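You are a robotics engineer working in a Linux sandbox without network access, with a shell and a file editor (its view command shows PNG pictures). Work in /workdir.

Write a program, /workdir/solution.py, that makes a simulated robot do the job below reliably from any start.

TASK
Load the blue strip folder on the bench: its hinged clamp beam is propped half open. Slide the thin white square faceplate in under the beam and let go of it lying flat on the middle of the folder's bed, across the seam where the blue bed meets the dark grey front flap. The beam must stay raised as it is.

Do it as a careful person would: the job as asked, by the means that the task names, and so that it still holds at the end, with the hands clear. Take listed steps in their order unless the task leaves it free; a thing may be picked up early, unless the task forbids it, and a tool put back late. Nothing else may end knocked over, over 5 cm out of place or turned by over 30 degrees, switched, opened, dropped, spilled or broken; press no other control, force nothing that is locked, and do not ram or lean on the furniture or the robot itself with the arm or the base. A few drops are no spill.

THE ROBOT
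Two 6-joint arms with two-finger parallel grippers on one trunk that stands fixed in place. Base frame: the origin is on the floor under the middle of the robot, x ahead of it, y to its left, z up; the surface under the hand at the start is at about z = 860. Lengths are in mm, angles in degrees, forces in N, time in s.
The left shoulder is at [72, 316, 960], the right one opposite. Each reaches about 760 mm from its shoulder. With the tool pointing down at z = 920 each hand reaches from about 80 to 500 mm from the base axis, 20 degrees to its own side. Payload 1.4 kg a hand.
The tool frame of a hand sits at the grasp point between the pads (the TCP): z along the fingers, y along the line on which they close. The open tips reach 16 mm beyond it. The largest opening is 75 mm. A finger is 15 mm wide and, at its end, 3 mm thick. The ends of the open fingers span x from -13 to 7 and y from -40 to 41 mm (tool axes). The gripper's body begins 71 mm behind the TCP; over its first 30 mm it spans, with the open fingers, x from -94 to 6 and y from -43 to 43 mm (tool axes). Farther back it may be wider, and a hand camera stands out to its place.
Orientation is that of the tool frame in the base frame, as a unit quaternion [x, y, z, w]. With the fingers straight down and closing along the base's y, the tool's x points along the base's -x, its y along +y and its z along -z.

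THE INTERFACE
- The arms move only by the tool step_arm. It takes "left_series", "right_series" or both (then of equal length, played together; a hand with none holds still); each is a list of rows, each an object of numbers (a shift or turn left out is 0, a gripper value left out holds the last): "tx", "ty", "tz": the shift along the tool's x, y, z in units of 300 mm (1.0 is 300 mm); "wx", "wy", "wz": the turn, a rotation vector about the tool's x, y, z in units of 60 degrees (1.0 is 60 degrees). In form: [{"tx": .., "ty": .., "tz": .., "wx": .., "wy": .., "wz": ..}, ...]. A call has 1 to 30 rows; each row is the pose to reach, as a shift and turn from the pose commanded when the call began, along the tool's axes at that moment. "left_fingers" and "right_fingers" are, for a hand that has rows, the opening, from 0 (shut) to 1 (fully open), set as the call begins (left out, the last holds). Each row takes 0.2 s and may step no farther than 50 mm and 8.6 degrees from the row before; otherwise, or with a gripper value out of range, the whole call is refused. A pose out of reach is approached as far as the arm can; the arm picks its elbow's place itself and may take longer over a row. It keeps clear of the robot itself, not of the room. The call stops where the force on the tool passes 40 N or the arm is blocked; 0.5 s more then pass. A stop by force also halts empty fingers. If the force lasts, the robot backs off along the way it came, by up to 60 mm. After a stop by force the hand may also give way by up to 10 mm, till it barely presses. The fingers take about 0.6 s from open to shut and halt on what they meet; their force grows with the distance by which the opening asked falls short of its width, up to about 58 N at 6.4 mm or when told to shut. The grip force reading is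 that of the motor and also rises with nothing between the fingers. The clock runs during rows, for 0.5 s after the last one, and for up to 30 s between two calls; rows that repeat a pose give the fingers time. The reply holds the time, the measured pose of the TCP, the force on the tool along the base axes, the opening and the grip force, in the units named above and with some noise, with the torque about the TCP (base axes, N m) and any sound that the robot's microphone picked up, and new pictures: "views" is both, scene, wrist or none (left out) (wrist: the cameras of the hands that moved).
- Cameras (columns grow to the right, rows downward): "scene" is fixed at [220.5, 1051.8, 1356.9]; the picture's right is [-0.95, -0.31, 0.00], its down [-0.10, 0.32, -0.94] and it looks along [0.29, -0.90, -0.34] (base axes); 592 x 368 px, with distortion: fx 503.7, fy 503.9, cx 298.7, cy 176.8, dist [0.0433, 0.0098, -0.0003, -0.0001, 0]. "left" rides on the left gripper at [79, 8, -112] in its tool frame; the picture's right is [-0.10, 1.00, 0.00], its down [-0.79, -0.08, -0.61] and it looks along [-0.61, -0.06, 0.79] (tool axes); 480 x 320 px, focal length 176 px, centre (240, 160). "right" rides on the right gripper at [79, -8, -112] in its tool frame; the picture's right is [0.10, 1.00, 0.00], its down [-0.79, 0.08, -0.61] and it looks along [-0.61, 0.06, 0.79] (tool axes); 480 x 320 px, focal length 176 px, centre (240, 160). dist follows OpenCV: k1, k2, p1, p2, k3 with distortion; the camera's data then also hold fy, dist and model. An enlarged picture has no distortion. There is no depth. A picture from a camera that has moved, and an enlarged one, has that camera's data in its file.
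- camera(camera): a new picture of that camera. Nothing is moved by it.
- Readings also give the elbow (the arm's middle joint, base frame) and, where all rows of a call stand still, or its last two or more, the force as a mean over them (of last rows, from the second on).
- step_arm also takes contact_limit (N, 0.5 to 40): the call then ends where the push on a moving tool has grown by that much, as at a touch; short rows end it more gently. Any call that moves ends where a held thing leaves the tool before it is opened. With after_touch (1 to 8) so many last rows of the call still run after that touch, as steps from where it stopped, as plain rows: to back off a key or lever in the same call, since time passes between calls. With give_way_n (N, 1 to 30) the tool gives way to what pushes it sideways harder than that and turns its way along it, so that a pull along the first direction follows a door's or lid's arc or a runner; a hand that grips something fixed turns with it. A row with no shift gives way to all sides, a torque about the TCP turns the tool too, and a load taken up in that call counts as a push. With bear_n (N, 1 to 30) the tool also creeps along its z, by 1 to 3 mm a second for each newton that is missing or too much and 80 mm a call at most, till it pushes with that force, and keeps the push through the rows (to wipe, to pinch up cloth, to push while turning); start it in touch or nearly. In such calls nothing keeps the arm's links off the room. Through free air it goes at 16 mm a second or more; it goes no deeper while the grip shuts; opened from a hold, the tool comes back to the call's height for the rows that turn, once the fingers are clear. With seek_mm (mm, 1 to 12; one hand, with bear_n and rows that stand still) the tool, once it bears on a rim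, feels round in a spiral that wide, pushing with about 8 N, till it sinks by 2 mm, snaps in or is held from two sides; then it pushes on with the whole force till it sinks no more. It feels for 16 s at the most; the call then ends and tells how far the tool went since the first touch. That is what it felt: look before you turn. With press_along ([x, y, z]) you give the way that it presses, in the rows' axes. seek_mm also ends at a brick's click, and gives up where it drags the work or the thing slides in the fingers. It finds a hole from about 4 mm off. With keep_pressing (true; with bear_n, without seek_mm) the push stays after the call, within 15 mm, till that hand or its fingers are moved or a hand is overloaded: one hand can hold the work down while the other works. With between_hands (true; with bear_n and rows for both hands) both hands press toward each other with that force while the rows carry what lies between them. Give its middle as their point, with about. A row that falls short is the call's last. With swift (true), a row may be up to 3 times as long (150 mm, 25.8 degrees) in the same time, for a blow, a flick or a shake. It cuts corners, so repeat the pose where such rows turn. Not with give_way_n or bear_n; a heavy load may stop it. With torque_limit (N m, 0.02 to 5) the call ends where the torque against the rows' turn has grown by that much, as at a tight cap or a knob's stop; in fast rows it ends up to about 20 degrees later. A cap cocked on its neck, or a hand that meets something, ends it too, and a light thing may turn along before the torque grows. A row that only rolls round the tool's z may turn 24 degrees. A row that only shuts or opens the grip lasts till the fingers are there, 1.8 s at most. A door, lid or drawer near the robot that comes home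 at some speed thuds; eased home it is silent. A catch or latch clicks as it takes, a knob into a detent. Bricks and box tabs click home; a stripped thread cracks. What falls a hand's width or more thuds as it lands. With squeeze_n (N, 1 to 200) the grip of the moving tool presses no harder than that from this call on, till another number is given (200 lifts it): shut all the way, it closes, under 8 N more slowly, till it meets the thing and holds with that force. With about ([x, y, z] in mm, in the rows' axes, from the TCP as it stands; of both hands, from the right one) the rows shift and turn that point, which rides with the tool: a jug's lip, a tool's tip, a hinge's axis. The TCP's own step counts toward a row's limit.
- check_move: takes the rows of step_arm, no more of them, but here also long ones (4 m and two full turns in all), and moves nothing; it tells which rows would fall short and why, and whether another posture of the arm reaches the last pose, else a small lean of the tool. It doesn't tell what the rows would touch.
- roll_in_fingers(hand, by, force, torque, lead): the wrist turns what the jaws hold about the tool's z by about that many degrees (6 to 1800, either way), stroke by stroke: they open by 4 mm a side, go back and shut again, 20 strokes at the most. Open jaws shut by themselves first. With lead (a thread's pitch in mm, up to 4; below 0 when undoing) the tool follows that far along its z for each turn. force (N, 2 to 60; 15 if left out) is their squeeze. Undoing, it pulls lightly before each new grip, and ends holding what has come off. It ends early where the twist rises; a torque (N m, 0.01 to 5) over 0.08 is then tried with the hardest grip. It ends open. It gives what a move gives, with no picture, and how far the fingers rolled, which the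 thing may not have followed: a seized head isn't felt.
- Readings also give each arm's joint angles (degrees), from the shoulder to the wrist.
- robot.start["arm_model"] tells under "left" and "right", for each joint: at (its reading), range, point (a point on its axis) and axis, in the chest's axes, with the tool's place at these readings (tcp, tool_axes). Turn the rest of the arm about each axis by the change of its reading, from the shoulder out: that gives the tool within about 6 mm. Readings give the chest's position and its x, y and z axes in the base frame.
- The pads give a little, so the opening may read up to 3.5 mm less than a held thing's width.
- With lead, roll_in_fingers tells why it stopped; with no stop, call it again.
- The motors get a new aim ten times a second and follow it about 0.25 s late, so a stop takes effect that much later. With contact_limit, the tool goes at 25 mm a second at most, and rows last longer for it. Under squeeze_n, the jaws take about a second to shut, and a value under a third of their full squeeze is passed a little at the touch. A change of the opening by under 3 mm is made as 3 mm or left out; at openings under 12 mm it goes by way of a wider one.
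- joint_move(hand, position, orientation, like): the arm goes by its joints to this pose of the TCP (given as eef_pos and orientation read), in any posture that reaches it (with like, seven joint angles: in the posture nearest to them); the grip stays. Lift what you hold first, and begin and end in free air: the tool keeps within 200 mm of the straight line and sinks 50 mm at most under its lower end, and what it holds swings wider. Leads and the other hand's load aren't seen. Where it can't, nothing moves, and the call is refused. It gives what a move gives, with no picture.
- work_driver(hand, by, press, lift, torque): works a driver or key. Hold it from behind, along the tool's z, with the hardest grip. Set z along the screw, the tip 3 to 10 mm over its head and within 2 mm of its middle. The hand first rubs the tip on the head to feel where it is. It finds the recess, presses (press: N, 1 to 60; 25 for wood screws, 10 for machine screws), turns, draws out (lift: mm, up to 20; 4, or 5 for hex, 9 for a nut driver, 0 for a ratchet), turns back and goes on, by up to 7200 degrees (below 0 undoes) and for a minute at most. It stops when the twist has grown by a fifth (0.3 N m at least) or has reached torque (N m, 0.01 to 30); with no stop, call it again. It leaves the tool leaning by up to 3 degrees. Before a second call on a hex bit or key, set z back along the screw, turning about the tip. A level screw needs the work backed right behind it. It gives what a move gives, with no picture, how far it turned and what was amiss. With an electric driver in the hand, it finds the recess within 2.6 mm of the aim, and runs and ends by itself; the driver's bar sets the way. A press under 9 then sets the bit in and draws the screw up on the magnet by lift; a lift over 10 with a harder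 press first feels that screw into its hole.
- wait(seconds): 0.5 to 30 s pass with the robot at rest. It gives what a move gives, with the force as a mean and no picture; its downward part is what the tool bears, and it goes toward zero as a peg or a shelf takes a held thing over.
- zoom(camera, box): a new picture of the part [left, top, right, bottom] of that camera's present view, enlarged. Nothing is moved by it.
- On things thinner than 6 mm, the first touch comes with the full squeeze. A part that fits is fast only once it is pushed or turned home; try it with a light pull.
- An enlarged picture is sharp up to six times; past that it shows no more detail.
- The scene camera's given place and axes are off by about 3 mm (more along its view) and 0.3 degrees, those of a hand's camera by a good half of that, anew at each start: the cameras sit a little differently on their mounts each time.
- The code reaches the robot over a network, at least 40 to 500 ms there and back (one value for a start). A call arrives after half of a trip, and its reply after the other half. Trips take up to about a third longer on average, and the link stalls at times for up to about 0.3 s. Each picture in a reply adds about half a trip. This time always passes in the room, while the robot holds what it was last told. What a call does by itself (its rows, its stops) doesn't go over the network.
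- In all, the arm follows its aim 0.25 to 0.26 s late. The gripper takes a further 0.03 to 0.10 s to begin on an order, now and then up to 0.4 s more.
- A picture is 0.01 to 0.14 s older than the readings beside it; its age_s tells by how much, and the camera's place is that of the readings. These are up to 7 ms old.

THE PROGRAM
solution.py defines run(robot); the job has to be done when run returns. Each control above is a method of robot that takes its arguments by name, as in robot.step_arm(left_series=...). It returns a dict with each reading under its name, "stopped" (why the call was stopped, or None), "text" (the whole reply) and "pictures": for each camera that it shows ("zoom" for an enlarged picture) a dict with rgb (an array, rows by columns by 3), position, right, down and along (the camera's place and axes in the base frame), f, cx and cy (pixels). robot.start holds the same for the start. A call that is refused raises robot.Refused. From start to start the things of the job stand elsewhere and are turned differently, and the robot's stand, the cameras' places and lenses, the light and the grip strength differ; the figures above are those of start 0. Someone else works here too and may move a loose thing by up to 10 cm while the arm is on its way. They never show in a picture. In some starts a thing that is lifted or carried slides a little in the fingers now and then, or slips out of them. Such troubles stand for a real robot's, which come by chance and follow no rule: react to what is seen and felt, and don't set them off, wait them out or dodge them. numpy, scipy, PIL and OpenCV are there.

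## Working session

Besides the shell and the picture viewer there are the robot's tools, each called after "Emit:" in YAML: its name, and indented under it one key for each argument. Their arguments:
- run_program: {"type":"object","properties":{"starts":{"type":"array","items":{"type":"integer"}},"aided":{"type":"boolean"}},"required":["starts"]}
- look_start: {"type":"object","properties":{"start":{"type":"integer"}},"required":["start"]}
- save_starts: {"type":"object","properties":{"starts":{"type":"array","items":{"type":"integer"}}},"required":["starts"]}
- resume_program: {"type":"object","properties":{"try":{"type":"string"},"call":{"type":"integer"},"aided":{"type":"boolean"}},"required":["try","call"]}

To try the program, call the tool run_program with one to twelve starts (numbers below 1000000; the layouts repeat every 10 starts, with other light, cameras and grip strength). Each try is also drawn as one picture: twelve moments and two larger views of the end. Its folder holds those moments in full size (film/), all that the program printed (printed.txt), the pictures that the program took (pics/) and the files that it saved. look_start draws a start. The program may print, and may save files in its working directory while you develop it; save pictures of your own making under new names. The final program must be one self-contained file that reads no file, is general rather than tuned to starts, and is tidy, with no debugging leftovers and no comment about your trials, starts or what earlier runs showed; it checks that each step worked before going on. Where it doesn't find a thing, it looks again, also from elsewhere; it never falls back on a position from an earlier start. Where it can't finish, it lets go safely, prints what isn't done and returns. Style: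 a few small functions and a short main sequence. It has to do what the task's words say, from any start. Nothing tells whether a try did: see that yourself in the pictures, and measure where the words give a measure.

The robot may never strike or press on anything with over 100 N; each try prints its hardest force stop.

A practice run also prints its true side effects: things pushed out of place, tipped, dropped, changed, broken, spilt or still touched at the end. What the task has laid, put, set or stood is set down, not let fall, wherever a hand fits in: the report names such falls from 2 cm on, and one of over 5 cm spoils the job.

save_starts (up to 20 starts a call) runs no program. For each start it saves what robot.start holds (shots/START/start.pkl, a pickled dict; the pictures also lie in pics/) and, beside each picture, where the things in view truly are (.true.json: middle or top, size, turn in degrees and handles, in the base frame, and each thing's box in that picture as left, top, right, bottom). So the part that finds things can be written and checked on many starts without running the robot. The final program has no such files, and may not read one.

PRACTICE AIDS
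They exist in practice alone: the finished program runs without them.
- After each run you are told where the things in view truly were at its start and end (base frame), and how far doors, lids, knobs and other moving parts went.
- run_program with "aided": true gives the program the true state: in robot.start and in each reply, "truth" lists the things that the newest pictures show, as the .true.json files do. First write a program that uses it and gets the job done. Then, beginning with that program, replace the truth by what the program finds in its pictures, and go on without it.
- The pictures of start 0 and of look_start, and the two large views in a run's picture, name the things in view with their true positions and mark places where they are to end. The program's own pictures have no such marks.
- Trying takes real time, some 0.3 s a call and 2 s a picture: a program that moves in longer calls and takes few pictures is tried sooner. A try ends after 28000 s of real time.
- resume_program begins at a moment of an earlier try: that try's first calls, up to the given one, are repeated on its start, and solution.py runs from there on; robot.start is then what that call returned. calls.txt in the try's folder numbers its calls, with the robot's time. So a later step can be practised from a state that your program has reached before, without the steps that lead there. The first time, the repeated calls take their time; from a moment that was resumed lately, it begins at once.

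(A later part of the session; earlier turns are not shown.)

Emit:
run_program:
  starts: [1,2,4,5,7,9]
  aided: true

```text
start 1: the program ran to its end; ended at 48 s after 41 calls; force stops 0; side effects: none; picture: runs/005_start1/film.png
truly, at the start (base frame, mm): blank faceplate middle [620.0, 320.0, 899.0], turned 90.0 degrees; folder bed top [670.0, 30.0, 980.0], turned 90.0 degrees; steel strap free end middle [419.0, 330.0, 860.0], turned to 0.0 degrees (shut 0.0, open 110.0); steel strap free end middle [419.0, 270.0, 860.0], turned to 0.0 degrees (shut 0.0, open 110.0); steel strap middle [480.0, 330.0, 860.0], turned -90.0 degrees; steel strap free end middle [419.0, 390.0, 860.0], turned to 0.0 degrees (shut 0.0, open 110.0); steel strap middle [480.0, 270.0, 860.0], turned -90.0 degrees; aluminium spacer middle [410.0, -330.0, 866.0], turned -90.0 degrees; steel strap middle [480.0, 390.0, 860.0], turned -90.0 degrees; aluminium spacer middle [470.0, -330.0, 866.0], turned -90.0 degrees; rough packer middle [620.0, 320.0, 877.0], turned 180.0 degrees; aluminium spacer middle [530.0, -330.0, 866.0], turned -90.0 degrees; profile connector middle [420.0, 577.0, 871.0], turned -90.0 degrees; air punch right button middle [540.0, 590.0, 930.0], slid to -0.0 (shut 0.0, open 5.0); strip folder apron middle [602.0, 30.0, 973.0], turned to -0.0 degrees (shut 0.0, open 100.0); pillar drill chuck guard middle [517.0, -569.0, 1059.0], turned to 0.0 degrees (shut 0.0, open 110.0)
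truly, at the end (base frame, mm): blank faceplate middle [678.0, 16.0, 985.0], turned 78.0 degrees; folder bed top [670.0, 30.0, 980.0], turned 90.0 degrees; aluminium spacer middle [410.0, -330.0, 866.0], turned -90.0 degrees; aluminium spacer middle [470.0, -330.0, 866.0], turned -90.0 degrees; strip folder apron middle [602.0, 30.0, 973.0], turned to -0.0 degrees (shut 0.0, open 100.0); strip folder clamp lock middle [720.0, -69.0, 1027.0], turned to 90.0 degrees (shut 0.0, open 90.0); strip folder clamp beam middle [769.0, 30.0, 1045.0], turned to 46.6 degrees (shut 0.0, open 105.0); steel strap free end middle [419.0, 270.0, 860.0], turned to 0.0 degrees (shut 0.0, open 110.0); steel strap middle [480.0, 270.0, 860.0], turned -90.0 degrees; pillar drill chuck guard middle [517.0, -569.0, 1059.0], turned to 0.0 degrees (shut 0.0, open 110.0); steel strap free end middle [419.0, 330.0, 860.0], turned to 0.0 degrees (shut 0.0, open 110.0); steel strap middle [480.0, 330.0, 860.0], turned -90.0 degrees; rough packer middle [620.0, 320.0, 877.0], turned 180.0 degrees; pillar drill quill middle [570.0, -570.0, 1119.0], slid to -0.0 (shut 0.0, open 65.0)
truly, parts that move: steel strap free end turns from 0 (shut) to 110 (open) degrees: 0 at the start, 0 to 0 on the way, 0 at the end; steel strap free end turns from 0 (shut) to 110 (open) degrees: 0 at the start, 0 to 0 on the way, 0 at the end; steel strap free end turns from 0 (shut) to 110 (open) degrees: 0 at the start, 0 to 0 on the way, 0 at the end; air punch right button slides from 0 (shut) to 5 (open) mm: -0 at the start, -0 to -0 on the way, -0 at the end; strip folder apron turns from 0 (shut) to 100 (open) degrees: -0 at the start, -0 to -0 on the way, -0 at the end; pillar drill chuck guard turns from 0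 (shut) to 110 (open) degrees: 0 at the start, 0 to 0 on the way, 0 at the end; strip folder clamp beam turns from 0 (shut) to 105 (open) degrees: 46.6 at the start, 46.6 to 46.6 on the way, 46.6 at the end; strip folder clamp lock turns from 0 (shut) to 90 (open) degrees: 90 at the start, 90 to 90 on the way, 90 at the end
cpu 3.4

start 2: the program ran to its end; ended at 45 s after 44 calls; force stops 0; side effects: none; picture: runs/005_start2/film.png
truly, at the start (base frame, mm): blank faceplate middle [620.0, 320.0, 899.0], turned 90.0 degrees; folder bed top [670.0, 30.0, 980.0], turned 90.0 degrees; steel strap free end middle [419.0, 330.0, 860.0], turned to 0.0 degrees (shut 0.0, open 110.0); steel strap free end middle [419.0, 270.0, 860.0], turned to 0.0 degrees (shut 0.0, open 110.0); steel strap middle [480.0, 330.0, 860.0], turned -90.0 degrees; steel strap middle [480.0, 270.0, 860.0], turned -90.0 degrees; steel strap free end middle [419.0, 390.0, 860.0], turned to 0.0 degrees (shut 0.0, open 110.0); aluminium spacer middle [410.0, -330.0, 866.0], turned -90.0 degrees; steel strap middle [480.0, 390.0, 860.0], turned -90.0 degrees; aluminium spacer middle [470.0, -330.0, 866.0], turned -90.0 degrees; rough packer middle [620.0, 320.0, 877.0], turned 180.0 degrees; strip folder apron middle [602.0, 30.0, 973.0], turned to -0.0 degrees (shut 0.0, open 100.0); pillar drill chuck guard middle [517.0, -569.0, 1059.0], turned to 0.0 degrees (shut 0.0, open 110.0); pillar drill chuck middle [570.0, -570.0, 1051.0], turned to 0.0 degrees (shut 0.0, open 360.0); pillar drill quill middle [570.0, -570.0, 1119.0], slid to -0.0 (shut 0.0, open 65.0)
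truly, at the end (base frame, mm): blank faceplate middle [674.0, 18.0, 985.0], turned 82.0 degrees; folder bed top [670.0, 30.0, 980.0], turned 90.0 degrees; aluminium spacer middle [410.0, -330.0, 866.0], turned -90.0 degrees; aluminium spacer middle [470.0, -330.0, 866.0], turned -90.0 degrees; aluminium spacer middle [530.0, -330.0, 866.0], turned -90.0 degrees; strip folder apron middle [602.0, 30.0, 973.0], turned to -0.0 degrees (shut 0.0, open 100.0); strip folder clamp lock middle [720.0, -69.0, 1027.0], turned to 90.0 degrees (shut 0.0, open 90.0); strip folder clamp beam middle [769.0, 30.0, 1045.0], turned to 46.6 degrees (shut 0.0, open 105.0); steel strap free end middle [419.0, 270.0, 860.0], turned to 0.0 degrees (shut 0.0, open 110.0); steel strap middle [480.0, 270.0, 860.0], turned -90.0 degrees; pillar drill chuck guard middle [517.0, -569.0, 1059.0], turned to 0.0 degrees (shut 0.0, open 110.0); steel strap free end middle [419.0, 330.0, 860.0], turned to 0.0 degrees (shut 0.0, open 110.0); steel strap middle [480.0, 330.0, 860.0], turned -90.0 degrees; pillar drill chuck middle [570.0, -570.0, 1051.0], turned to 0.0 degrees (shut 0.0, open 360.0); rough packer middle [620.0, 320.0, 877.0], turned -180.0 degrees; pillar drill quill middle [570.0, -570.0, 1119.0], slid to -0.0 (shut 0.0, open 65.0)
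truly, parts that move: steel strap free end turns from 0 (shut) to 110 (open) degrees: 0 at the start, 0 to 0 on the way, 0 at the end; steel strap free end turns from 0 (shut) to 110 (open) degrees: 0 at the start, 0 to 0 on the way, 0 at the end; steel strap free end turns from 0 (shut) to 110 (open) degrees: 0 at the start, 0 to 0 on the way, 0 at the end; strip folder apron turns from 0 (shut) to 100 (open) degrees: -0 at the start, -0 to -0 on the way, -0 at the end; pillar drill chuck guard turns from 0 (shut) to 110 (open) degrees: 0 at the start, 0 to 0 on the way, 0 at the end; pillar drill chuck turns from 0 (shut) to 360 (open) degrees: 0 at the start, 0 to 0 on the way, 0 at the end; pillar drill quill slides from 0 (shut) to 65 (open) mm: -0 at the start, -0 to -0 on the way, -0 at the end; air punch right button slides from 0 (shut) to 5 (open) mm: -0 at the start, -0 to -0 on the way, -0 at the end
cpu 3.6

start 4: the program ran to its end; ended at 60 s after 43 calls; force stops 0; side effects: none; picture: runs/005_start4/film.png
truly, at the start (base frame, mm): blank faceplate middle [620.0, 320.0, 899.0], turned 90.0 degrees; folder bed top [670.0, 30.0, 980.0], turned 90.0 degrees; steel strap free end middle [419.0, 330.0, 860.0], turned to 0.0 degrees (shut 0.0, open 110.0); steel strap free end middle [419.0, 270.0, 860.0], turned to 0.0 degrees (shut 0.0, open 110.0); steel strap middle [480.0, 330.0, 860.0], turned -90.0 degrees; steel strap middle [480.0, 270.0, 860.0], turned -90.0 degrees; steel strap free end middle [419.0, 390.0, 860.0], turned to 0.0 degrees (shut 0.0, open 110.0); aluminium spacer middle [410.0, -330.0, 866.0], turned -90.0 degrees; steel strap middle [480.0, 390.0, 860.0], turned -90.0 degrees; aluminium spacer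 middle [470.0, -330.0, 866.0], turned -90.0 degrees; rough packer middle [620.0, 320.0, 877.0], turned 180.0 degrees; aluminium spacer middle [530.0, -330.0, 866.0], turned -90.0 degrees; strip folder apron middle [602.0, 30.0, 973.0], turned to -0.0 degrees (shut 0.0, open 100.0); pillar drill chuck guard middle [517.0, -569.0, 1059.0], turned to 0.0 degrees (shut 0.0, open 110.0); pillar drill chuck middle [570.0, -570.0, 1051.0], turned to 0.0 degrees (shut 0.0, open 360.0)
truly, at the end (base frame, mm): blank faceplate middle [672.0, 27.0, 985.0], turned 84.0 degrees; folder bed top [670.0, 30.0, 980.0], turned 90.0 degrees; aluminium spacer middle [410.0, -330.0, 866.0], turned -90.0 degrees; aluminium spacer middle [470.0, -330.0, 866.0], turned -90.0 degrees; aluminium spacer middle [530.0, -330.0, 866.0], turned -90.0 degrees; strip folder apron middle [602.0, 30.0, 973.0], turned to -0.0 degrees (shut 0.0, open 100.0); strip folder clamp lock middle [720.0, -69.0, 1027.0], turned to 90.0 degrees (shut 0.0, open 90.0); strip folder clamp beam middle [769.0, 30.0, 1045.0], turned to 46.6 degrees (shut 0.0, open 105.0); pillar drill chuck guard middle [517.0, -569.0, 1059.0], turned to 0.0 degrees (shut 0.0, open 110.0); pillar drill chuck middle [570.0, -570.0, 1051.0], turned to 0.0 degrees (shut 0.0, open 360.0); rough packer middle [620.0, 320.0, 877.0], turned -180.0 degrees
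truly, parts that move: steel strap free end turns from 0 (shut) to 110 (open) degrees: 0 at the start, 0 to 0 on the way, 0 at the end; steel strap free end turns from 0 (shut) to 110 (open) degrees: 0 at the start, 0 to 0 on the way, 0 at the end; steel strap free end turns from 0 (shut) to 110 (open) degrees: 0 at the start, 0 to 0 on the way, 0 at the end; strip folder apron turns from 0 (shut) to 100 (open) degrees: -0 at the start, -0 to -0 on the way, -0 at the end; pillar drill chuck guard turns from 0 (shut) to 110 (open) degrees: 0 at the start, 0 to 0 on the way, 0 at the end; pillar drill chuck turns from 0 (shut) to 360 (open) degrees: 0 at the start, 0 to 0 on the way, 0 at the end; air punch right button slides from 0 (shut) to 5 (open) mm: -0 at the start, -0 to -0 on the way, -0 at the end; strip folder clamp beam turns from 0 (shut) to 105 (open) degrees: 46.6 at the start, 46.6 to 46.6 on the way, 46.6 at the end
cpu 3.4

start 5: the program ran to its end; ended at 42 s after 40 calls; force stops 0; side effects: none; picture: runs/005_start5/film.png
truly, at the start (base frame, mm): blank faceplate middle [620.0, 320.0, 899.0], turned 90.0 degrees; folder bed top [670.0, 30.0, 980.0], turned 90.0 degrees; steel strap free end middle [419.0, 330.0, 860.0], turned to 0.0 degrees (shut 0.0, open 110.0); steel strap free end middle [419.0, 270.0, 860.0], turned to 0.0 degrees (shut 0.0, open 110.0); steel strap middle [480.0, 330.0, 860.0], turned -90.0 degrees; steel strap middle [480.0, 270.0, 860.0], turned -90.0 degrees; steel strap free end middle [419.0, 390.0, 860.0], turned to 0.0 degrees (shut 0.0, open 110.0); aluminium spacer middle [410.0, -330.0, 866.0], turned -90.0 degrees; steel strap middle [480.0, 390.0, 860.0], turned -90.0 degrees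; aluminium spacer middle [470.0, -330.0, 866.0], turned -90.0 degrees; rough packer middle [620.0, 320.0, 877.0], turned 180.0 degrees; aluminium spacer middle [530.0, -330.0, 866.0], turned -90.0 degrees; air punch right button middle [540.0, 590.0, 930.0], slid to -0.0 (shut 0.0, open 5.0); strip folder apron middle [602.0, 30.0, 973.0], turned to -0.0 degrees (shut 0.0, open 100.0); profile connector middle [465.0, 670.0, 871.0], turned -90.0 degrees; pillar drill chuck guard middle [517.0, -569.0, 1059.0], turned to 0.0 degrees (shut 0.0, open 110.0)
truly, at the end (base frame, mm): blank faceplate middle [679.0, 19.0, 985.0], turned 81.0 degrees; folder bed top [670.0, 30.0, 980.0], turned 90.0 degrees; aluminium spacer middle [410.0, -330.0, 866.0], turned -90.0 degrees; aluminium spacer middle [470.0, -330.0, 866.0], turned -90.0 degrees; strip folder apron middle [602.0, 30.0, 973.0], turned to -0.0 degrees (shut 0.0, open 100.0); strip folder clamp lock middle [720.0, -69.0, 1027.0], turned to 90.0 degrees (shut 0.0, open 90.0); strip folder clamp beam middle [769.0, 30.0, 1045.0], turned to 46.6 degrees (shut 0.0, open 105.0); steel strap free end middle [419.0, 270.0, 860.0], turned to 0.0 degrees (shut 0.0, open 110.0); steel strap middle [480.0, 270.0, 860.0], turned -90.0 degrees; pillar drill chuck guard middle [517.0, -569.0, 1059.0], turned to 0.0 degrees (shut 0.0, open 110.0); pillar drill chuck middle [570.0, -570.0, 1051.0], turned to 0.0 degrees (shut 0.0, open 360.0); steel strap free end middle [419.0, 330.0, 860.0], turned to 0.0 degrees (shut 0.0, open 110.0); steel strap middle [480.0, 330.0, 860.0], turned -90.0 degrees; rough packer middle [620.0, 320.0, 877.0], turned 180.0 degrees; pillar drill quill middle [570.0, -570.0, 1119.0], slid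 to -0.0 (shut 0.0, open 65.0)
truly, parts that move: steel strap free end turns from 0 (shut) to 110 (open) degrees: 0 at the start, 0 to 0 on the way, 0 at the end; steel strap free end turns from 0 (shut) to 110 (open) degrees: 0 at the start, 0 to 0 on the way, 0 at the end; steel strap free end turns from 0 (shut) to 110 (open) degrees: 0 at the start, 0 to 0 on the way, 0 at the end; air punch right button slides from 0 (shut) to 5 (open) mm: -0 at the start, -0 to -0 on the way, -0 at the end; strip folder apron turns from 0 (shut) to 100 (open) degrees: -0 at the start, -0 to -0 on the way, -0 at the end; pillar drill chuck guard turns from 0 (shut) to 110 (open) degrees: 0 at the start, 0 to 0 on the way, 0 at the end; pillar drill chuck turns from 0 (shut) to 360 (open) degrees: 0 at the start, 0 to 0 on the way, 0 at the end; strip folder clamp beam turns from 0 (shut) to 105 (open) degrees: 46.6 at the start, 46.6 to 46.6 on the way, 46.6 at the end
cpu 3.8

start 7: the program ran to its end; ended at 43 s after 41 calls; force stops 0; side effects: none; picture: runs/005_start7/film.png
truly, at the start (base frame, mm): blank faceplate middle [570.0, 370.0, 899.0], turned 90.0 degrees; folder bed top [620.0, 80.0, 980.0], turned 90.0 degrees; aluminium spacer middle [360.0, -280.0, 866.0], turned -90.0 degrees; aluminium spacer middle [420.0, -280.0, 866.0], turned -90.0 degrees; aluminium spacer middle [480.0, -280.0, 866.0], turned -90.0 degrees; steel strap free end middle [369.0, 440.0, 860.0], turned to 0.0 degrees (shut 0.0, open 110.0); steel strap middle [430.0, 440.0, 860.0], turned -90.0 degrees; air punch right button middle [490.0, 640.0, 930.0], slid to -0.0 (shut 0.0, open 5.0); steel strap free end middle [369.0, 380.0, 860.0], turned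 to 0.0 degrees (shut 0.0, open 110.0); profile connector middle [370.0, 858.0, 871.0], turned -90.0 degrees; steel strap middle [430.0, 380.0, 860.0], turned -90.0 degrees; pillar drill chuck guard middle [467.0, -519.0, 1059.0], turned to 0.0 degrees (shut 0.0, open 110.0); steel strap free end middle [369.0, 320.0, 860.0], turned to 0.0 degrees (shut 0.0, open 110.0); pillar drill chuck middle [520.0, -520.0, 1051.0], turned to 0.0 degrees (shut 0.0, open 360.0); steel strap middle [430.0, 320.0, 860.0], turned -90.0 degrees; air punch ram middle [540.0, 800.0, 994.0], slid to -0.0 (shut 0.0, open 37.0)
truly, at the end (base frame, mm): blank faceplate middle [629.0, 70.0, 985.0], turned 80.0 degrees; folder bed top [620.0, 80.0, 980.0], turned 90.0 degrees; aluminium spacer middle [360.0, -280.0, 866.0], turned -90.0 degrees; aluminium spacer middle [420.0, -280.0, 866.0], turned -90.0 degrees; aluminium spacer middle [480.0, -280.0, 866.0], turned -90.0 degrees; strip folder apron middle [552.0, 80.0, 973.0], turned to -0.0 degrees (shut 0.0, open 100.0); strip folder clamp lock middle [670.0, -19.0, 1027.0], turned to 90.0 degrees (shut 0.0, open 90.0); pillar drill chuck guard middle [467.0, -519.0, 1059.0], turned to 0.0 degrees (shut 0.0, open 110.0); strip folder clamp beam middle [719.0, 80.0, 1045.0], turned to 46.6 degrees (shut 0.0, open 105.0); pillar drill chuck middle [520.0, -520.0, 1051.0], turned to 0.0 degrees (shut 0.0, open 360.0); steel strap middle [430.0, 320.0, 860.0], turned -90.0 degrees; steel strap free end middle [369.0, 320.0, 860.0], turned to 0.0 degrees (shut 0.0, open 110.0); pillar drill quill middle [520.0, -520.0, 1119.0], slid to -0.0 (shut 0.0, open 65.0); safety goggles middle [380.0, -720.0, 897.0], turned -100.0 degrees; steel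 strap middle [430.0, 380.0, 860.0], turned -90.0 degrees; steel strap free end middle [369.0, 380.0, 860.0], turned to 0.0 degrees (shut 0.0, open 110.0)
truly, parts that move: steel strap free end turns from 0 (shut) to 110 (open) degrees: 0 at the start, 0 to 0 on the way, 0 at the end; air punch right button slides from 0 (shut) to 5 (open) mm: -0 at the start, -0 to -0 on the way, -0 at the end; steel strap free end turns from 0 (shut) to 110 (open) degrees: 0 at the start, 0 to 0 on the way, 0 at the end; pillar drill chuck guard turns from 0 (shut) to 110 (open) degrees: 0 at the start, 0 to 0 on the way, 0 at the end; steel strap free end turns from 0 (shut) to 110 (open) degrees: 0 at the start, 0 to 0 on the way, 0 at the end; pillar drill chuck turns from 0 (shut) to 360 (open) degrees: 0 at the start, 0 to 0 on the way, 0 at the end; air punch ram slides from 0 (shut) to 37 (open) mm: -0 at the start, -0 to -0 on the way, -0 at the end; strip folder apron turns from 0 (shut) to 100 (open) degrees: -0 at the start, -0 to -0 on the way, -0 at the end
cpu 3.9

start 9: the program ran to its end; ended at 50 s after 39 calls; force stops 0; side effects: none; picture: runs/005_start9/film.png
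truly, at the start (base frame, mm): blank faceplate middle [570.0, 370.0, 899.0], turned 90.0 degrees; folder bed top [620.0, 80.0, 980.0], turned 90.0 degrees; aluminium spacer middle [360.0, -280.0, 866.0], turned -90.0 degrees; aluminium spacer middle [420.0, -280.0, 866.0], turned -90.0 degrees; aluminium spacer middle [480.0, -280.0, 866.0], turned -90.0 degrees; steel strap free end middle [369.0, 440.0, 860.0], turned to 0.0 degrees (shut 0.0, open 110.0); steel strap free end middle [369.0, 380.0, 860.0], turned to 0.0 degrees (shut 0.0, open 110.0); steel strap middle [430.0, 380.0, 860.0], turned -90.0 degrees; steel strap free end middle [369.0, 320.0, 860.0], turned to 0.0 degrees (shut 0.0, open 110.0); pillar drill chuck guard middle [467.0, -519.0, 1059.0], turned to 0.0 degrees (shut 0.0, open 110.0); profile connector middle [370.0, 908.0, 871.0], turned -90.0 degrees; steel strap middle [430.0, 320.0, 860.0], turned -90.0 degrees; pillar drill chuck middle [520.0, -520.0, 1051.0], turned to 0.0 degrees (shut 0.0, open 360.0); pillar drill quill middle [520.0, -520.0, 1119.0], slid to -0.0 (shut 0.0, open 65.0); rough packer middle [570.0, 370.0, 877.0], turned 180.0 degrees; safety goggles middle [380.0, -720.0, 897.0], turned -100.0 degrees
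truly, at the end (base frame, mm): blank faceplate middle [619.0, 82.0, 985.0], turned 88.0 degrees; folder bed top [620.0, 80.0, 980.0], turned 90.0 degrees; aluminium spacer middle [360.0, -280.0, 866.0], turned -90.0 degrees; aluminium spacer middle [420.0, -280.0, 866.0], turned -90.0 degrees; aluminium spacer middle [480.0, -280.0, 866.0], turned -90.0 degrees; strip folder apron middle [552.0, 80.0, 973.0], turned to -0.0 degrees (shut 0.0, open 100.0); strip folder clamp lock middle [670.0, -19.0, 1027.0], turned to 90.0 degrees (shut 0.0, open 90.0); pillar drill chuck guard middle [467.0, -519.0, 1059.0], turned to 0.0 degrees (shut 0.0, open 110.0); strip folder clamp beam middle [719.0, 80.0, 1045.0], turned to 46.6 degrees (shut 0.0, open 105.0); pillar drill chuck middle [520.0, -520.0, 1051.0], turned to 0.0 degrees (shut 0.0, open 360.0); steel strap middle [430.0, 320.0, 860.0], turned -90.0 degrees; steel strap free end middle [369.0, 320.0, 860.0], turned to 0.0 degrees (shut 0.0, open 110.0); pillar drill quill middle [520.0, -520.0, 1119.0], slid to -0.0 (shut 0.0, open 65.0); safety goggles middle [380.0, -720.0, 897.0], turned -100.0 degrees; steel strap middle [430.0, 380.0, 860.0], turned -90.0 degrees; pillar drill switch middle [457.0, -520.0, 1220.0], turned to -0.0 degrees (shut 0.0, open 90.0)
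truly, parts that move: steel strap free end turns from 0 (shut) to 110 (open) degrees: 0 at the start, 0 to 0 on the way, 0 at the end; steel strap free end turns from 0 (shut) to 110 (open) degrees: 0 at the start, 0 to 0 on the way, 0 at the end; steel strap free end turns from 0 (shut) to 110 (open) degrees: 0 at the start, 0 to 0 on the way, 0 at the end; pillar drill chuck guard turns from 0 (shut) to 110 (open) degrees: 0 at the start, 0 to 0 on the way, 0 at the end; pillar drill chuck turns from 0 (shut) to 360 (open) degrees: 0 at the start, 0 to 0 on the way, 0 at the end; pillar drill quill slides from 0 (shut) to 65 (open) mm: -0 at the start, -0 to -0 on the way, -0 at the end; strip folder apron turns from 0 (shut) to 100 (open) degrees: -0 at the start, -0 to -0 on the way, -0 at the end; strip folder clamp beam turns from 0 (shut) to 105 (open) degrees: 46.6 at the start, 46.6 to 46.6 on the way, 46.6 at the end
cpu 3.5
```

```bash
cd /workdir && cat main.py && cat dev.py
```

```text
"""Lay the white faceplate on the strip folder's bed, across the seam, under the raised beam.

The plate is wider than the jaws, so it is pinched by its faces where it overhangs its packer.
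The arm's readings are some degrees off, so every approach is steered by fitting the outlines of
the plate and the folder in the hand camera. Poses are 4x4 matrices, in mm and degrees.
"""
import cv2
import numpy as np
from scipy import ndimage
from scipy.spatial.transform import Rotation

# The plate's frame: middle of its underside, x away from the side that is gripped.
PLATE = np.array([82.0, 82.0, 7.0])
PACKER = np.array([40.0, 120.0, 35.0])
# The folder's frame: middle of the seam, x from the flap toward the beam's hinge, z up.
FLAP_FRONT, FLAP_BACK, FLAP_SIDE, BED_BACK, BED_HEIGHT = -85.0, -5.0, 109.5, 126.0, 120.0
HANDLE_FRONT, HANDLE_SIDE, HANDLE_Z, HANDLE_RADIUS = -200.0, 70.0, -7.5, 6.6
GUIDE_SIDE, GUIDE_TOP = 27.0, 1.5
# The tool's frame.
WRIST = np.array([-44.0, 0.0, -220.0])
TIP, TIP_THICKNESS, FULL_OPENING, PAD_TOE_IN = 16.0, 3.0, 75.0, 3.0

PICK_PITCH, PICK_OPENING = 15.0, 34.0
LAY_PITCH, LAY_OPENING = 30.0, 40.0
TOLERANCE = 7.0


class Failed(Exception):
    """A step did not work."""


# ---------------------------------------------------------------- geometry

def pose(at=(0, 0, 0), turn=(0, 0, 0)):
    matrix = np.eye(4)
    matrix[:3, :3] = Rotation.from_rotvec(turn, degrees=True).as_matrix()
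    matrix[:3, 3] = at
    return matrix


def apply(matrix, points):
    return np.asarray(points, float) @ matrix[:3, :3].T + matrix[:3, 3]


def inv(matrix):
    return np.linalg.inv(matrix)


def turn_of(matrix):
    return Rotation.from_matrix(matrix[:3, :3]).as_rotvec(degrees=True)


def yaw_of(matrix):
    return np.degrees(np.arctan2(matrix[1, 0], matrix[0, 0]))


def tilt_of(matrix):
    return np.degrees(np.arccos(np.clip(matrix[2, 2], -1, 1)))


def length(vector):
    return float(np.linalg.norm(vector))


def unit(vectors):
    return vectors / np.linalg.norm(vectors, axis=-1, keepdims=True)


def corners(half):
    return np.array([[x, y, z] for x in (-1, 1) for y in (-1, 1) for z in (-1, 1)]) * half


# ---------------------------------------------------------------- pictures

class View:
    """A picture with its camera's pose (x right, y down, z ahead) and colour contrast maps."""

    def __init__(self, picture, camera):
        self.camera, self.eye = camera, camera[:3, 3]
        self.f, self.centre = picture["f"], np.array([picture["cx"], picture["cy"]])
        smooth = cv2.GaussianBlur(picture["rgb"].astype(np.float32), (0, 0), 0.6)
        r, g, b = np.moveaxis(np.log(smooth + 12), 2, 0)
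        self.maps = {"white": np.minimum(r, b), "light": (r + g + b) / 3, "red": r - g,
                     "grey": g - r, "blue": b - r, "tan": 2 * (g - b)}
        self.hidden = np.zeros(r.shape, np.uint8)

    def project(self, points):
        local = apply(inv(self.camera), points)
        return self.centre + self.f * local[..., :2] / np.maximum(local[..., 2:], 1)

    def on_level(self, pixels, z):
        """Where the rays of these pixels meet the horizontal plane at height z."""
        rays = np.c_[(pixels - self.centre) / self.f, np.ones(len(pixels))] @ self.camera[:3, :3].T
        return self.eye + rays * (z - self.eye[2]) / np.minimum(rays[:, 2:], -1e-3)

    def hide(self, points):
        """Leave what lies behind this convex body out of all fits."""
        cv2.fillConvexPoly(self.hidden, cv2.convexHull(self.project(points).astype(np.int32)), 1)

    def shows(self, pixels):
        spots = pixels.T[::-1] - 0.5
        return ndimage.map_coordinates(self.hidden, spots, order=0, cval=1) == 0


def edge(a, b, outward, colour, count, radius=0.0, ridge=0):
    """A model edge: the colour falls off outward, or it is a bright (1) or dark (-1) line."""
    a, b = np.asarray(a, float), np.asarray(b, float)
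    points = a + np.outer((np.arange(count) + 0.5) / count, b - a)
    return points, unit(b - a), np.asarray(outward, float), colour, radius, ridge


def box_outline(size, radius, colour, eye):
    """The edges that bound a rounded box, standing on its origin, as seen from the eye."""
    middle, half = np.array([0, 0, size[2] / 2]), size / 2 - radius
    edges = []
    for axis in range(3):
        along, u, v = np.roll(np.eye(3), -axis, 0)
        for a, b in ((u, v), (u, -v), (-u, v), (-u, -v)):
            centre = middle + (a + b) * half
            if ((eye - centre) @ a > radius) != ((eye - centre) @ b > radius):
                count = max(4, int(size[axis] / 4))
                edges.append(edge(centre - along * half, centre + along * half, a + b, colour, count, radius))
    return edges


def plate_edges(eye):
    return box_outline(PLATE, 2.5, "white", eye)


def packer_edges(eye):
    return box_outline(PACKER, 2.0, "tan", eye)


def handle_bars(bend=0.0):
    front, side, z = HANDLE_FRONT, HANDLE_SIDE, HANDLE_Z
    arms = [[[FLAP_FRONT - 5, y, z], [front + bend, y, z]] for y in (-side, side)]
    return np.array(arms + [[[front, bend - side, z], [front, side - bend, z]]])


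def folder_edges(eye):
    edges = [edge([FLAP_FRONT, -105, 0], [FLAP_FRONT, 105, 0], [-1, 0, 0], "light", 24, ridge=1),
             edge([FLAP_BACK, -100, 0], [FLAP_BACK, 100, 0], [-1, 0, 0], "blue", 24),
             edge([BED_BACK, -70, 0], [BED_BACK, 90, 0], [1, 0, 0], "blue", 12)]
    for side in (-1, 1):
        y = side * GUIDE_SIDE
        edges.append(edge([14, y, GUIDE_TOP / 2], [62, y, GUIDE_TOP / 2], [0, 1, 0], "light", 10, ridge=-1))
        y = side * FLAP_SIDE
        if side * eye[1] < FLAP_SIDE:
            edges.append(edge([FLAP_FRONT + 4, y, 0], [-45, y, 0], [0, side, 0], "grey", 6))
        for a, b in handle_bars(bend=22):
            edges.append(edge(a, b, side * np.cross(a - eye, b - a), "red", 12, HANDLE_RADIUS))
    return edges


def match_edge(view, place, model_edge, reach):
    """Search across a model edge: its points, the pixels found, their normals and contrasts."""
    points, tangent, outward, colour, radius, ridge = model_edge
    across = unit(np.cross(points - apply(inv(place), view.eye), tangent))
    across *= np.sign(across @ outward)[:, None]
    points = points + radius * across
    pixels, ahead, aside = (view.project(apply(place, points + d)) for d in (0, tangent, across))
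    along = unit(ahead - pixels + 1e-9)
    normal = along[:, ::-1] * [1, -1]
    normal *= np.sign(np.sum(normal * (aside - pixels), 1))[:, None]
    steps = np.arange(-reach - 3, reach + 3.01, 0.5)
    grid = (pixels[:, None, None] + steps[:, None, None] * normal[:, None, None]
            + np.arange(-1.5, 2)[:, None] * along[:, None, None] - 0.5)
    profile = ndimage.map_coordinates(view.maps[colour], [grid[..., 1], grid[..., 0]], order=1, mode="nearest")
    if ridge:
        width = 1.5 if ridge > 0 else max(1.5, view.f / 90)
        contrast = -3 * ridge * width ** 2 * ndimage.gaussian_filter1d(profile.mean(2), width, order=2)
    else:
        contrast = -8 * ndimage.gaussian_filter1d(profile.mean(2), 1.5, order=1)
    left, mid, right = contrast[:, :-2], contrast[:, 1:-1], contrast[:, 2:]
    score = (np.minimum(mid, 0.3) + 0.1 * mid) * np.exp(-0.5 * (steps[1:-1] / reach) ** 2)
    score[(mid < left) | (mid < right)] = -1
    best = np.arange(len(points)), score.argmax(1)
    fraction = (left - right)[best] / np.minimum((left + right - 2 * mid)[best], -1e-9)
    found = pixels + (steps[1:-1][best[1]] + 0.25 * np.clip(fraction, -2, 2))[:, None] * normal
    shown = view.shows(pixels)
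    return points[shown], found[shown], normal[shown], (score[best] * view.shows(found))[shown]


def fit(view, edges_of, guess, spread, reach=10.0):
    """Fit a model to the picture: its pose, and the share of its outline that was found there.

    spread: how far the guess may be off, in mm along and in degrees about its own axes.
    """
    place, stiffness = guess, np.diag(1 / np.square(spread))
    for reach in np.geomspace(max(reach * view.f / 176, 3), 3, 5):
        found = [match_edge(view, place, e, reach) for e in edges_of(apply(inv(place), view.eye))]
        points, pixels, normals, contrast = (np.concatenate(column) for column in zip(*found))
        for _ in range(6):
            miss = np.sum((view.project(apply(place, points)) - pixels) * normals, 1)
            to_camera = inv(view.camera) @ place
            local = apply(to_camera, points)
            slope = np.c_[normals, -np.sum(normals * local[:, :2], 1) / local[:, 2]]
            slope = view.f / local[:, 2:] * slope @ to_camera[:3, :3]
            jacobian = np.c_[slope, np.radians(np.cross(points, slope))]
            weighted = jacobian.T * (contrast > 0.04) / (1 + (5 * miss / reach) ** 2) * (3 / reach) ** 2
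            drift = inv(guess) @ place
            pull = weighted @ miss + stiffness @ np.r_[drift[:3, 3], turn_of(drift)]
            step = -np.linalg.solve(weighted @ jacobian + stiffness, pull)
            place = place @ pose(step[:3], step[3:])
    return place, np.sum((contrast > 0.04) & (np.abs(miss) < 1.2)) / max(len(miss), 40)


def best_fit(view, edges_of, guesses, spread, needed, reach=10.0):
    """The best fit from several guesses, or None if too little of its outline is there."""
    fits = [fit(view, edges_of, guess, spread, reach) for guess in guesses]
    place, share = max(fits, key=lambda result: result[1], default=(None, 0))
    note(edges_of.__name__, view, edges_of, place, share, guesses)
    return place if share >= needed else None


def folder_guesses(view, bench):
    """Poses that lay the folder's handle loop over the largest red patch."""
    red = (view.maps["red"] > 0.75 + np.percentile(view.maps["red"], 25)) & (view.hidden == 0)
    labels, count = ndimage.label(red)
    if not count:
        return []
    patch = np.argwhere(labels == np.bincount(labels[red]).argmax())[:, ::-1] + 0.5
    seen = view.on_level(patch[::len(patch) // 200 + 1], bench + BED_HEIGHT + HANDLE_Z)[:, :2]
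    loop = np.concatenate([np.linspace(a, b, 60) for a, b in handle_bars()])
    ranked = []
    for yaw in range(-80, 81, 20):
        place = pose([0, 0, bench + BED_HEIGHT], [0, 0, yaw])
        place[:2, 3] = seen.mean(0) - apply(place, loop).mean(0)[:2]
        for _ in range(25):
            model = apply(place, loop)[:, :2]
            gaps = np.linalg.norm(seen[:, None] - model, axis=2)
            nearest = model[gaps.argmin(1)]
            a, b = (nearest - nearest.mean(0)) @ [1, 1j], (seen - seen.mean(0)) @ [1, 1j]
            turn = pose([*seen.mean(0), 0], [0, 0, np.angle(np.vdot(a, b), deg=True)])
            place = turn @ pose([*-nearest.mean(0), 0]) @ place
        ranked.append((gaps.min(1).mean() + 0.3 * gaps.min(0).mean(), place))
    place = min(ranked, key=lambda entry: entry[0])[1]
    pivot = pose(loop.mean(0))
    return [place @ pivot @ pose(turn=[x, y, 0]) @ inv(pivot) for x in (-4, 0, 4) for y in (-4, 0, 4)]


def plate_guesses(view, bench):
    """Poses of the pale patches that are, seen from above, squares of the plate's size."""
    white, guesses = view.maps["white"], []
    for level in np.arange(white.max() - 0.08, np.median(white), -0.06):
        patches = cv2.morphologyEx((white > level).astype(np.uint8), cv2.MORPH_OPEN, np.ones((3, 3)))
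        for contour in cv2.findContours(patches, cv2.RETR_LIST, cv2.CHAIN_APPROX_NONE)[0]:
            if len(contour) < 40:
                continue
            flat = view.on_level(contour[:, 0] + 0.5, bench)[:, :2].astype(np.float32)
            centre, sides, yaw = cv2.minAreaRect(flat)
            if min(sides) < 0.65 * max(sides) + 1 or cv2.contourArea(flat) < 0.8 * np.prod(sides):
                continue
            scale = (PLATE[0] + 4) / np.mean(sides)
            at = view.eye + scale * (np.r_[centre, bench] - view.eye) - [0, 0, PLATE[2] / 2]
            if -50 < at[2] - bench < BED_HEIGHT + 50 and all(length(at - g[:3, 3]) > 6 for g in guesses):
                guesses.append(pose(at, [0, 0, (yaw + 45) % 90 - 45]))
    return guesses


# ---------------------------------------------------------------- the arm

class Hand:
    """One arm, steered in a frame that is kept level by what its camera sees."""

    def __init__(self, robot, name):
        self.robot, self.name = robot, name
        self.side = 1 if name == "left" else -1
        self.sag = np.eye(4)
        self.take(robot.start)
        self.home = self.reading
        self.lens = robot.start["pictures"][name]
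        axes = np.eye(4)
        axes[:3] = np.transpose([self.lens[key] for key in ("right", "down", "along", "position")])
        self.mount = inv(self.reading) @ axes

    def take(self, reply):
        turn = Rotation.from_quat(reply[f"{self.name}_orientation"]).as_rotvec(degrees=True)
        self.reading = pose(reply[f"{self.name}_eef_pos"], turn)
        self.opening = reply[f"{self.name}_grip_width"]

    @staticmethod
    def about_wrist(tool, turn):
        wrist = apply(tool, WRIST)
        return pose(wrist) @ turn @ pose(-wrist)

    @property
    def tool(self):
        return self.about_wrist(self.reading, self.sag) @ self.reading

    def level_by(self, place):
        """Put the tilt of a thing that stands level down to the wrist; gives the thing's pose."""
        turn = pose(turn=Rotation.align_vectors([[0, 0, 1]], [place[:3, 2]])[0].as_rotvec(degrees=True))
        self.sag = turn @ self.sag
        return self.about_wrist(self.reading, turn) @ place

    def aim(self, at, pitch, rolled=True):
        """The tool pointing along x and down by pitch; rolled, one finger is above the other."""
        return pose(at, [0, 90 + pitch, 0]) @ pose(turn=[0, 0, 90 * self.side * rolled])

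    def step(self, change, speed=30.0, opening=None, rest=0):
        """One straight move, given in the tool's own axes; speed is in mm a row."""
        shift, turn = change[:3, 3], turn_of(change)
        count = int(np.clip(np.ceil(max(length(shift) / speed, length(turn) / 6)), 1, 30 - rest))
        whole = np.r_[shift / 300, turn / 60]
        rows = [dict(zip(("tx", "ty", "tz", "wx", "wy", "wz"), (whole * min(1, i / count)).tolist()))
                for i in range(1, count + rest + 1)]
        arguments = {f"{self.name}_series": rows}
        if opening is not None:
            arguments[f"{self.name}_fingers"] = opening / FULL_OPENING
        reply = self.robot.step_arm(**arguments)
        self.take(reply)
        if reply["stopped"]:
            raise Failed(f"the arm stopped: {reply['stopped']}")

    def go(self, target, within=12.0, **how):
        """Move to a pose, and make up for the soft joints till the hand is that near."""
        for _ in range(4):
            self.step(inv(self.reading) @ self.about_wrist(target, inv(self.sag)) @ target, **how)
            miss, how = inv(self.tool) @ target, {}
            note("go", miss[:3, 3], turn_of(miss))
            if length(miss[:3, 3]) < within and length(turn_of(miss)) < max(1.2, within / 3):
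                return
        if length(miss[:3, 3]) > within + 8:
            raise Failed("a pose is out of reach")

    def shift(self, by, **how):
        self.go(pose(by) @ self.tool, **how)

    def grip(self, opening):
        self.step(np.eye(4), opening=opening, rest=2)

    def look(self, at=None, radius=100.0):
        """A picture from the hand; enlarged round a point, if one is given."""
        camera = self.tool @ self.mount
        if at is None:
            picture = self.robot.camera(camera=self.name)["pictures"][self.name]
        else:
            size = np.array(self.lens["rgb"].shape[1::-1])
            half = np.minimum(size / 2, size / size[0] * radius * self.lens["f"] / length(at - camera[:3, 3]))
            middle = np.clip(View(self.lens, camera).project(at), half, size - half)
            box = np.r_[middle - half, middle + half].round().astype(int).tolist()
            picture = self.robot.zoom(camera=self.name, box=box)["pictures"]["zoom"]
        view = View(picture, camera)
        for side in (-1, 1):
            inner = self.opening / 2
            finger = [[8, inner, 17], [8, inner + 4, 17], [-10, inner, 17],
                      [7, inner + 30, -60], [7, inner + 4, -60], [-90, inner + 4, -65]]
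            view.hide(apply(self.tool, np.multiply(finger, [1, side, 1])))
        view.hide(apply(self.tool, corners([50, 48, 25]) + [-42, 0, -85]))
        return view


# ---------------------------------------------------------------- looking

FREE = [40, 40, 40, 6, 6, 10]


def see_folder(hand, bench, guess=None, plate=None):
    view = hand.look()
    if plate is not None:
        view.hide(apply(plate, corners(PLATE / 2 + 3) + [0, 0, PLATE[2] / 2]))
    folder = None if guess is None else best_fit(view, folder_edges, [guess], [8, 8, 8, 2, 2, 2], 0.7, reach=6)
    if folder is None:
        folder = best_fit(view, folder_edges, folder_guesses(view, bench), FREE, 0.6)
    return None if folder is None else hand.level_by(folder)


def see_plate(hand, bench, guess=None):
    view = hand.look() if guess is None else hand.look(guess[:3, 3], 130)
    return best_fit(view, plate_edges, plate_guesses(view, bench), FREE, 0.8, reach=5), view


def survey(hand, bench):
    """Look over the bench from above, from several places if need be, for folder and plate."""
    folder = plate = None
    for x, y, yaw, pitch in ((380, 280, 0, 55), (400, 300, -20, 70), (380, 160, -25, 60), (380, 380, 20, 55)):
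        hand.go(pose([x, hand.side * y, bench + 270], [0, 0, hand.side * yaw]) @ hand.aim([0, 0, 0], pitch, False))
        if folder is None:
            folder = see_folder(hand, bench)
        if plate is None:
            plate, _ = see_plate(hand, bench)
        if folder is not None and plate is not None:
            return folder, plate
    raise Failed("the folder or the plate was not found")


def overhang(view, plate):
    """The plate's frame with x across its packer, and how far its near side overhangs."""
    view.hide(apply(plate, corners(PLATE / 2 + 1) + [0, 0, PLATE[2] / 2]))
    guesses = [plate @ pose([0, 0, -PACKER[2]], [0, 0, yaw]) @ pose([x, 0, 0])
               for yaw in (0, 90) for x in (-10, 0, 10)]
    packer = best_fit(view, packer_edges, guesses, [15, 30, 0.5, 0.2, 0.2, 15], 0.4)
    if packer is None:
        raise Failed("the plate does not lie on its packer")
    return (inv(plate) @ packer)[0, 3] + (PLATE[0] - PACKER[0]) / 2


def see_held(hand, grip):
    """The plate's pose in the tool's frame, or None if the fingers are empty."""
    if hand.opening < PLATE[2] / 2:
        return None
    plate = hand.tool @ grip
    view = hand.look(plate[:3, 3] - 20 * plate[:3, 0], 90)
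    guesses = [plate @ pose([x, 0, 0], [0, 0, yaw]) for x in (0, 6) for yaw in (0, -10, 10)]
    plate = best_fit(view, plate_edges, guesses, [5, 5, 1.5, 0.7, 1.5, 8], 0.5, reach=4)
    return grip if plate is None else inv(hand.tool) @ plate


# ---------------------------------------------------------------- the steps

def pick(hand, bench, plate):
    """Pinch the plate's overhang and lift it; gives the plate's pose in the tool's frame."""
    near = -PLATE[0] / 2
    hand.go(plate @ hand.aim([near - 65, 0, 90], 25), opening=PICK_OPENING)
    plate, view = see_plate(hand, bench, plate)
    if plate is None:
        raise Failed("the plate was lost from sight")
    depth = min(overhang(view, plate) - 3, 24)
    plate = hand.level_by(plate)
    for at in ([near - 42, 0, 45], [near - 28, 0, 7]):
        hand.go(plate @ hand.aim(at, PICK_PITCH), within=3)
        plate = best_fit(hand.look(plate[:3, 3]), plate_edges, [plate], [3, 3, 3, 0.3, 0.3, 0.5], 0.6, reach=4)
        if plate is None:
            raise Failed("the plate has moved")
    hand.go(plate @ hand.aim([near - 14, 0, 7], PICK_PITCH), within=3, speed=8)
    hand.go(plate @ hand.aim([near + depth - TIP + 4, 0, 7], PICK_PITCH), within=1.5, speed=8)
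    note("in", depth, inv(plate) @ hand.tool)
    hand.go(plate @ hand.aim([near + depth - TIP + 2, 0, 19], PICK_PITCH), within=3, speed=8)
    hand.grip(0)
    hand.shift([0, 0, 45], speed=15)
    level = inv(hand.aim([0, 0, 0], PAD_TOE_IN))
    grip = see_held(hand, level @ pose([TIP - depth - near, 0, -PLATE[2] / 2]))
    if grip is None:
        raise Failed("the plate is not in the fingers")
    note("grip", inv(level) @ grip)
    return grip


def carry(hand, bench, folder, grip):
    """Bring the plate up and round to the front of the folder, then in over the flap."""
    aside = (inv(folder) @ hand.tool)[1, 3]
    hand.go(folder @ hand.aim([-160, aside, 100], LAY_PITCH))
    hand.go(folder @ hand.aim([-190, 0, 130], LAY_PITCH))
    folder = see_folder(hand, bench, plate=hand.tool @ grip)
    if folder is None:
        raise Failed("the folder was lost from sight")
    hand.go(folder @ hand.aim([-85, 0, 72], LAY_PITCH), within=5)
    folder = see_folder(hand, bench, folder, hand.tool @ grip)
    grip = see_held(hand, grip)
    if folder is None or grip is None:
        raise Failed("the plate or the folder was lost from sight")
    note("grip", hand.aim([0, 0, 0], PAD_TOE_IN) @ grip)
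    note("rel", inv(folder) @ hand.tool @ grip @ pose([0, 0, 4.5]))
    return folder, grip


def lay(hand, folder, grip):
    """Set the far edge on the bed, let the near edge down on the lower finger, and draw it out."""
    half = PLATE[0] / 2
    leaning = pose([half - 4, 0, GUIDE_TOP + 1], [0, LAY_PITCH - PAD_TOE_IN, 0]) @ pose([-half, 0, 0])
    hand.go(folder @ pose([0, 0, 8]) @ leaning @ inv(grip), within=3, speed=15)
    hand.go(folder @ leaning @ inv(grip), within=2, speed=5)
    hand.grip(LAY_OPENING)
    tip = apply(inv(folder) @ hand.tool, [0, -hand.side * (LAY_OPENING / 2 + TIP_THICKNESS), TIP])
    down = pose([0, 0, 1.5 - tip[2]]) @ hand.tool
    hand.go(down, within=3, speed=5)
    hand.go(pose(-35 * folder[:3, 0]) @ down, speed=6)


def check(hand, bench, folder):
    """Step back and measure the plate's pose in the folder's frame."""
    hand.go(folder @ hand.aim([-135, 0, 105], LAY_PITCH + 5))
    folder = see_folder(hand, bench, folder, folder)
    plate, _ = see_plate(hand, bench, folder)
    note("rel", inv(folder) @ plate @ pose([0, 0, 4.5]))
    return inv(folder) @ plate


def run(robot):
    hand = Hand(robot, "left")
    bench = hand.home[2, 3] - 25
    hand.shift([0, 0, 100], opening=0)
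    folder, plate = survey(hand, bench)
    grip = pick(hand, bench, plate)
    folder, grip = carry(hand, bench, folder, grip)
    lay(hand, folder, grip)
    check(hand, bench, folder)
    hand.go(folder @ hand.aim([-220, 0, 160], LAY_PITCH))


# ================================================================ development wrapper
import pickle as _pickle, traceback as _tb, time as _time
np.set_printoptions(precision=1, suppress=True, linewidth=170)
_LOG, _OUT = [], []
def _say(*a):
    _OUT.append(' '.join(str(x) for x in a))
def _fmt(T):
    return f'{T[:3, 3]} rot {turn_of(T)}'
def note(tag, *a):
    if tag.endswith('_edges'):
        view, edges_of, place, share, guesses = a
        _say(f'  fit {tag} share {share:.2f} of {len(guesses)} guesses', '' if place is None else _fmt(place) + ' drift ' + _fmt(inv(guesses[0]) @ place))
        if _LOG: _LOG[-1].setdefault('fits', []).append(dict(tag=tag, place=place, share=share, guesses=guesses, camera=view.camera, hidden=np.packbits(view.hidden)))
    elif tag == 'go':
        _OUT[-1] += f' | miss {a[0]} {a[1]}'
    else:
        _say(' ', tag, *[_fmt(x) if getattr(x, 'shape', None) == (4, 4) else x for x in a])
class _Spy:
    def __init__(s, robot):
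        s.robot, s.start, s.Refused, s.n, s.last = robot, robot.start, robot.Refused, 0, robot.start
    def __getattr__(s, name):
        def call(**kw):
            r = getattr(s.robot, name)(**kw); s.n += 1
            if 'left_eef_pos' in r:
                s.last = r
                h = 'right' if 'right_series' in kw else 'left'
                _say(f"#{s.n} {name} t {r['clock']} p {r[h+'_eef_pos']} w {r[h+'_grip_width']} f {r[h+'_force']} q {np.array(r[h+'_joint angles']).round()}", r['stopped'] or '')
                extra = [l for l in r['text'].splitlines() if not l.startswith(('left_', 'right_', 'clock', 'chest'))]
                if extra: _say('     TEXT', extra)
            for cam, pic in (r.get('pictures') or {}).items():
                t = r.get('truth') or []
                t = {o['name']: o for o in (t if isinstance(t, list) else t['things'])}
                _LOG.append(dict(tag=f'{s.n}', pic=pic, truth=t, last={k: v for k, v in s.last.items() if k not in ('pictures', 'truth', 'arm_model')}))
                o, g, k = t.get('blank faceplate'), t.get('folder bed'), t.get('rough packer')
                _say(f'#{s.n} {name}', *([] if not o else ['TRUE', o['centre'], o['yaw'], o['tilt'], 'rel', np.subtract(o['centre'], g['top']) if g else '', 'packer', k and k['centre']]))
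            return r
        return call
_run = run
def run(robot):
    t0 = _time.process_time()
    try:
        _run(_Spy(robot))
    except Exception:
        _say(_tb.format_exc()); print(_tb.format_exc()[-300:])
    _pickle.dump(_LOG, open('log.pkl', 'wb'))
    open('trace.txt', 'w').write('\n'.join(_OUT) + '\n')
    print('cpu', round(_time.process_time() - t0, 1))
```

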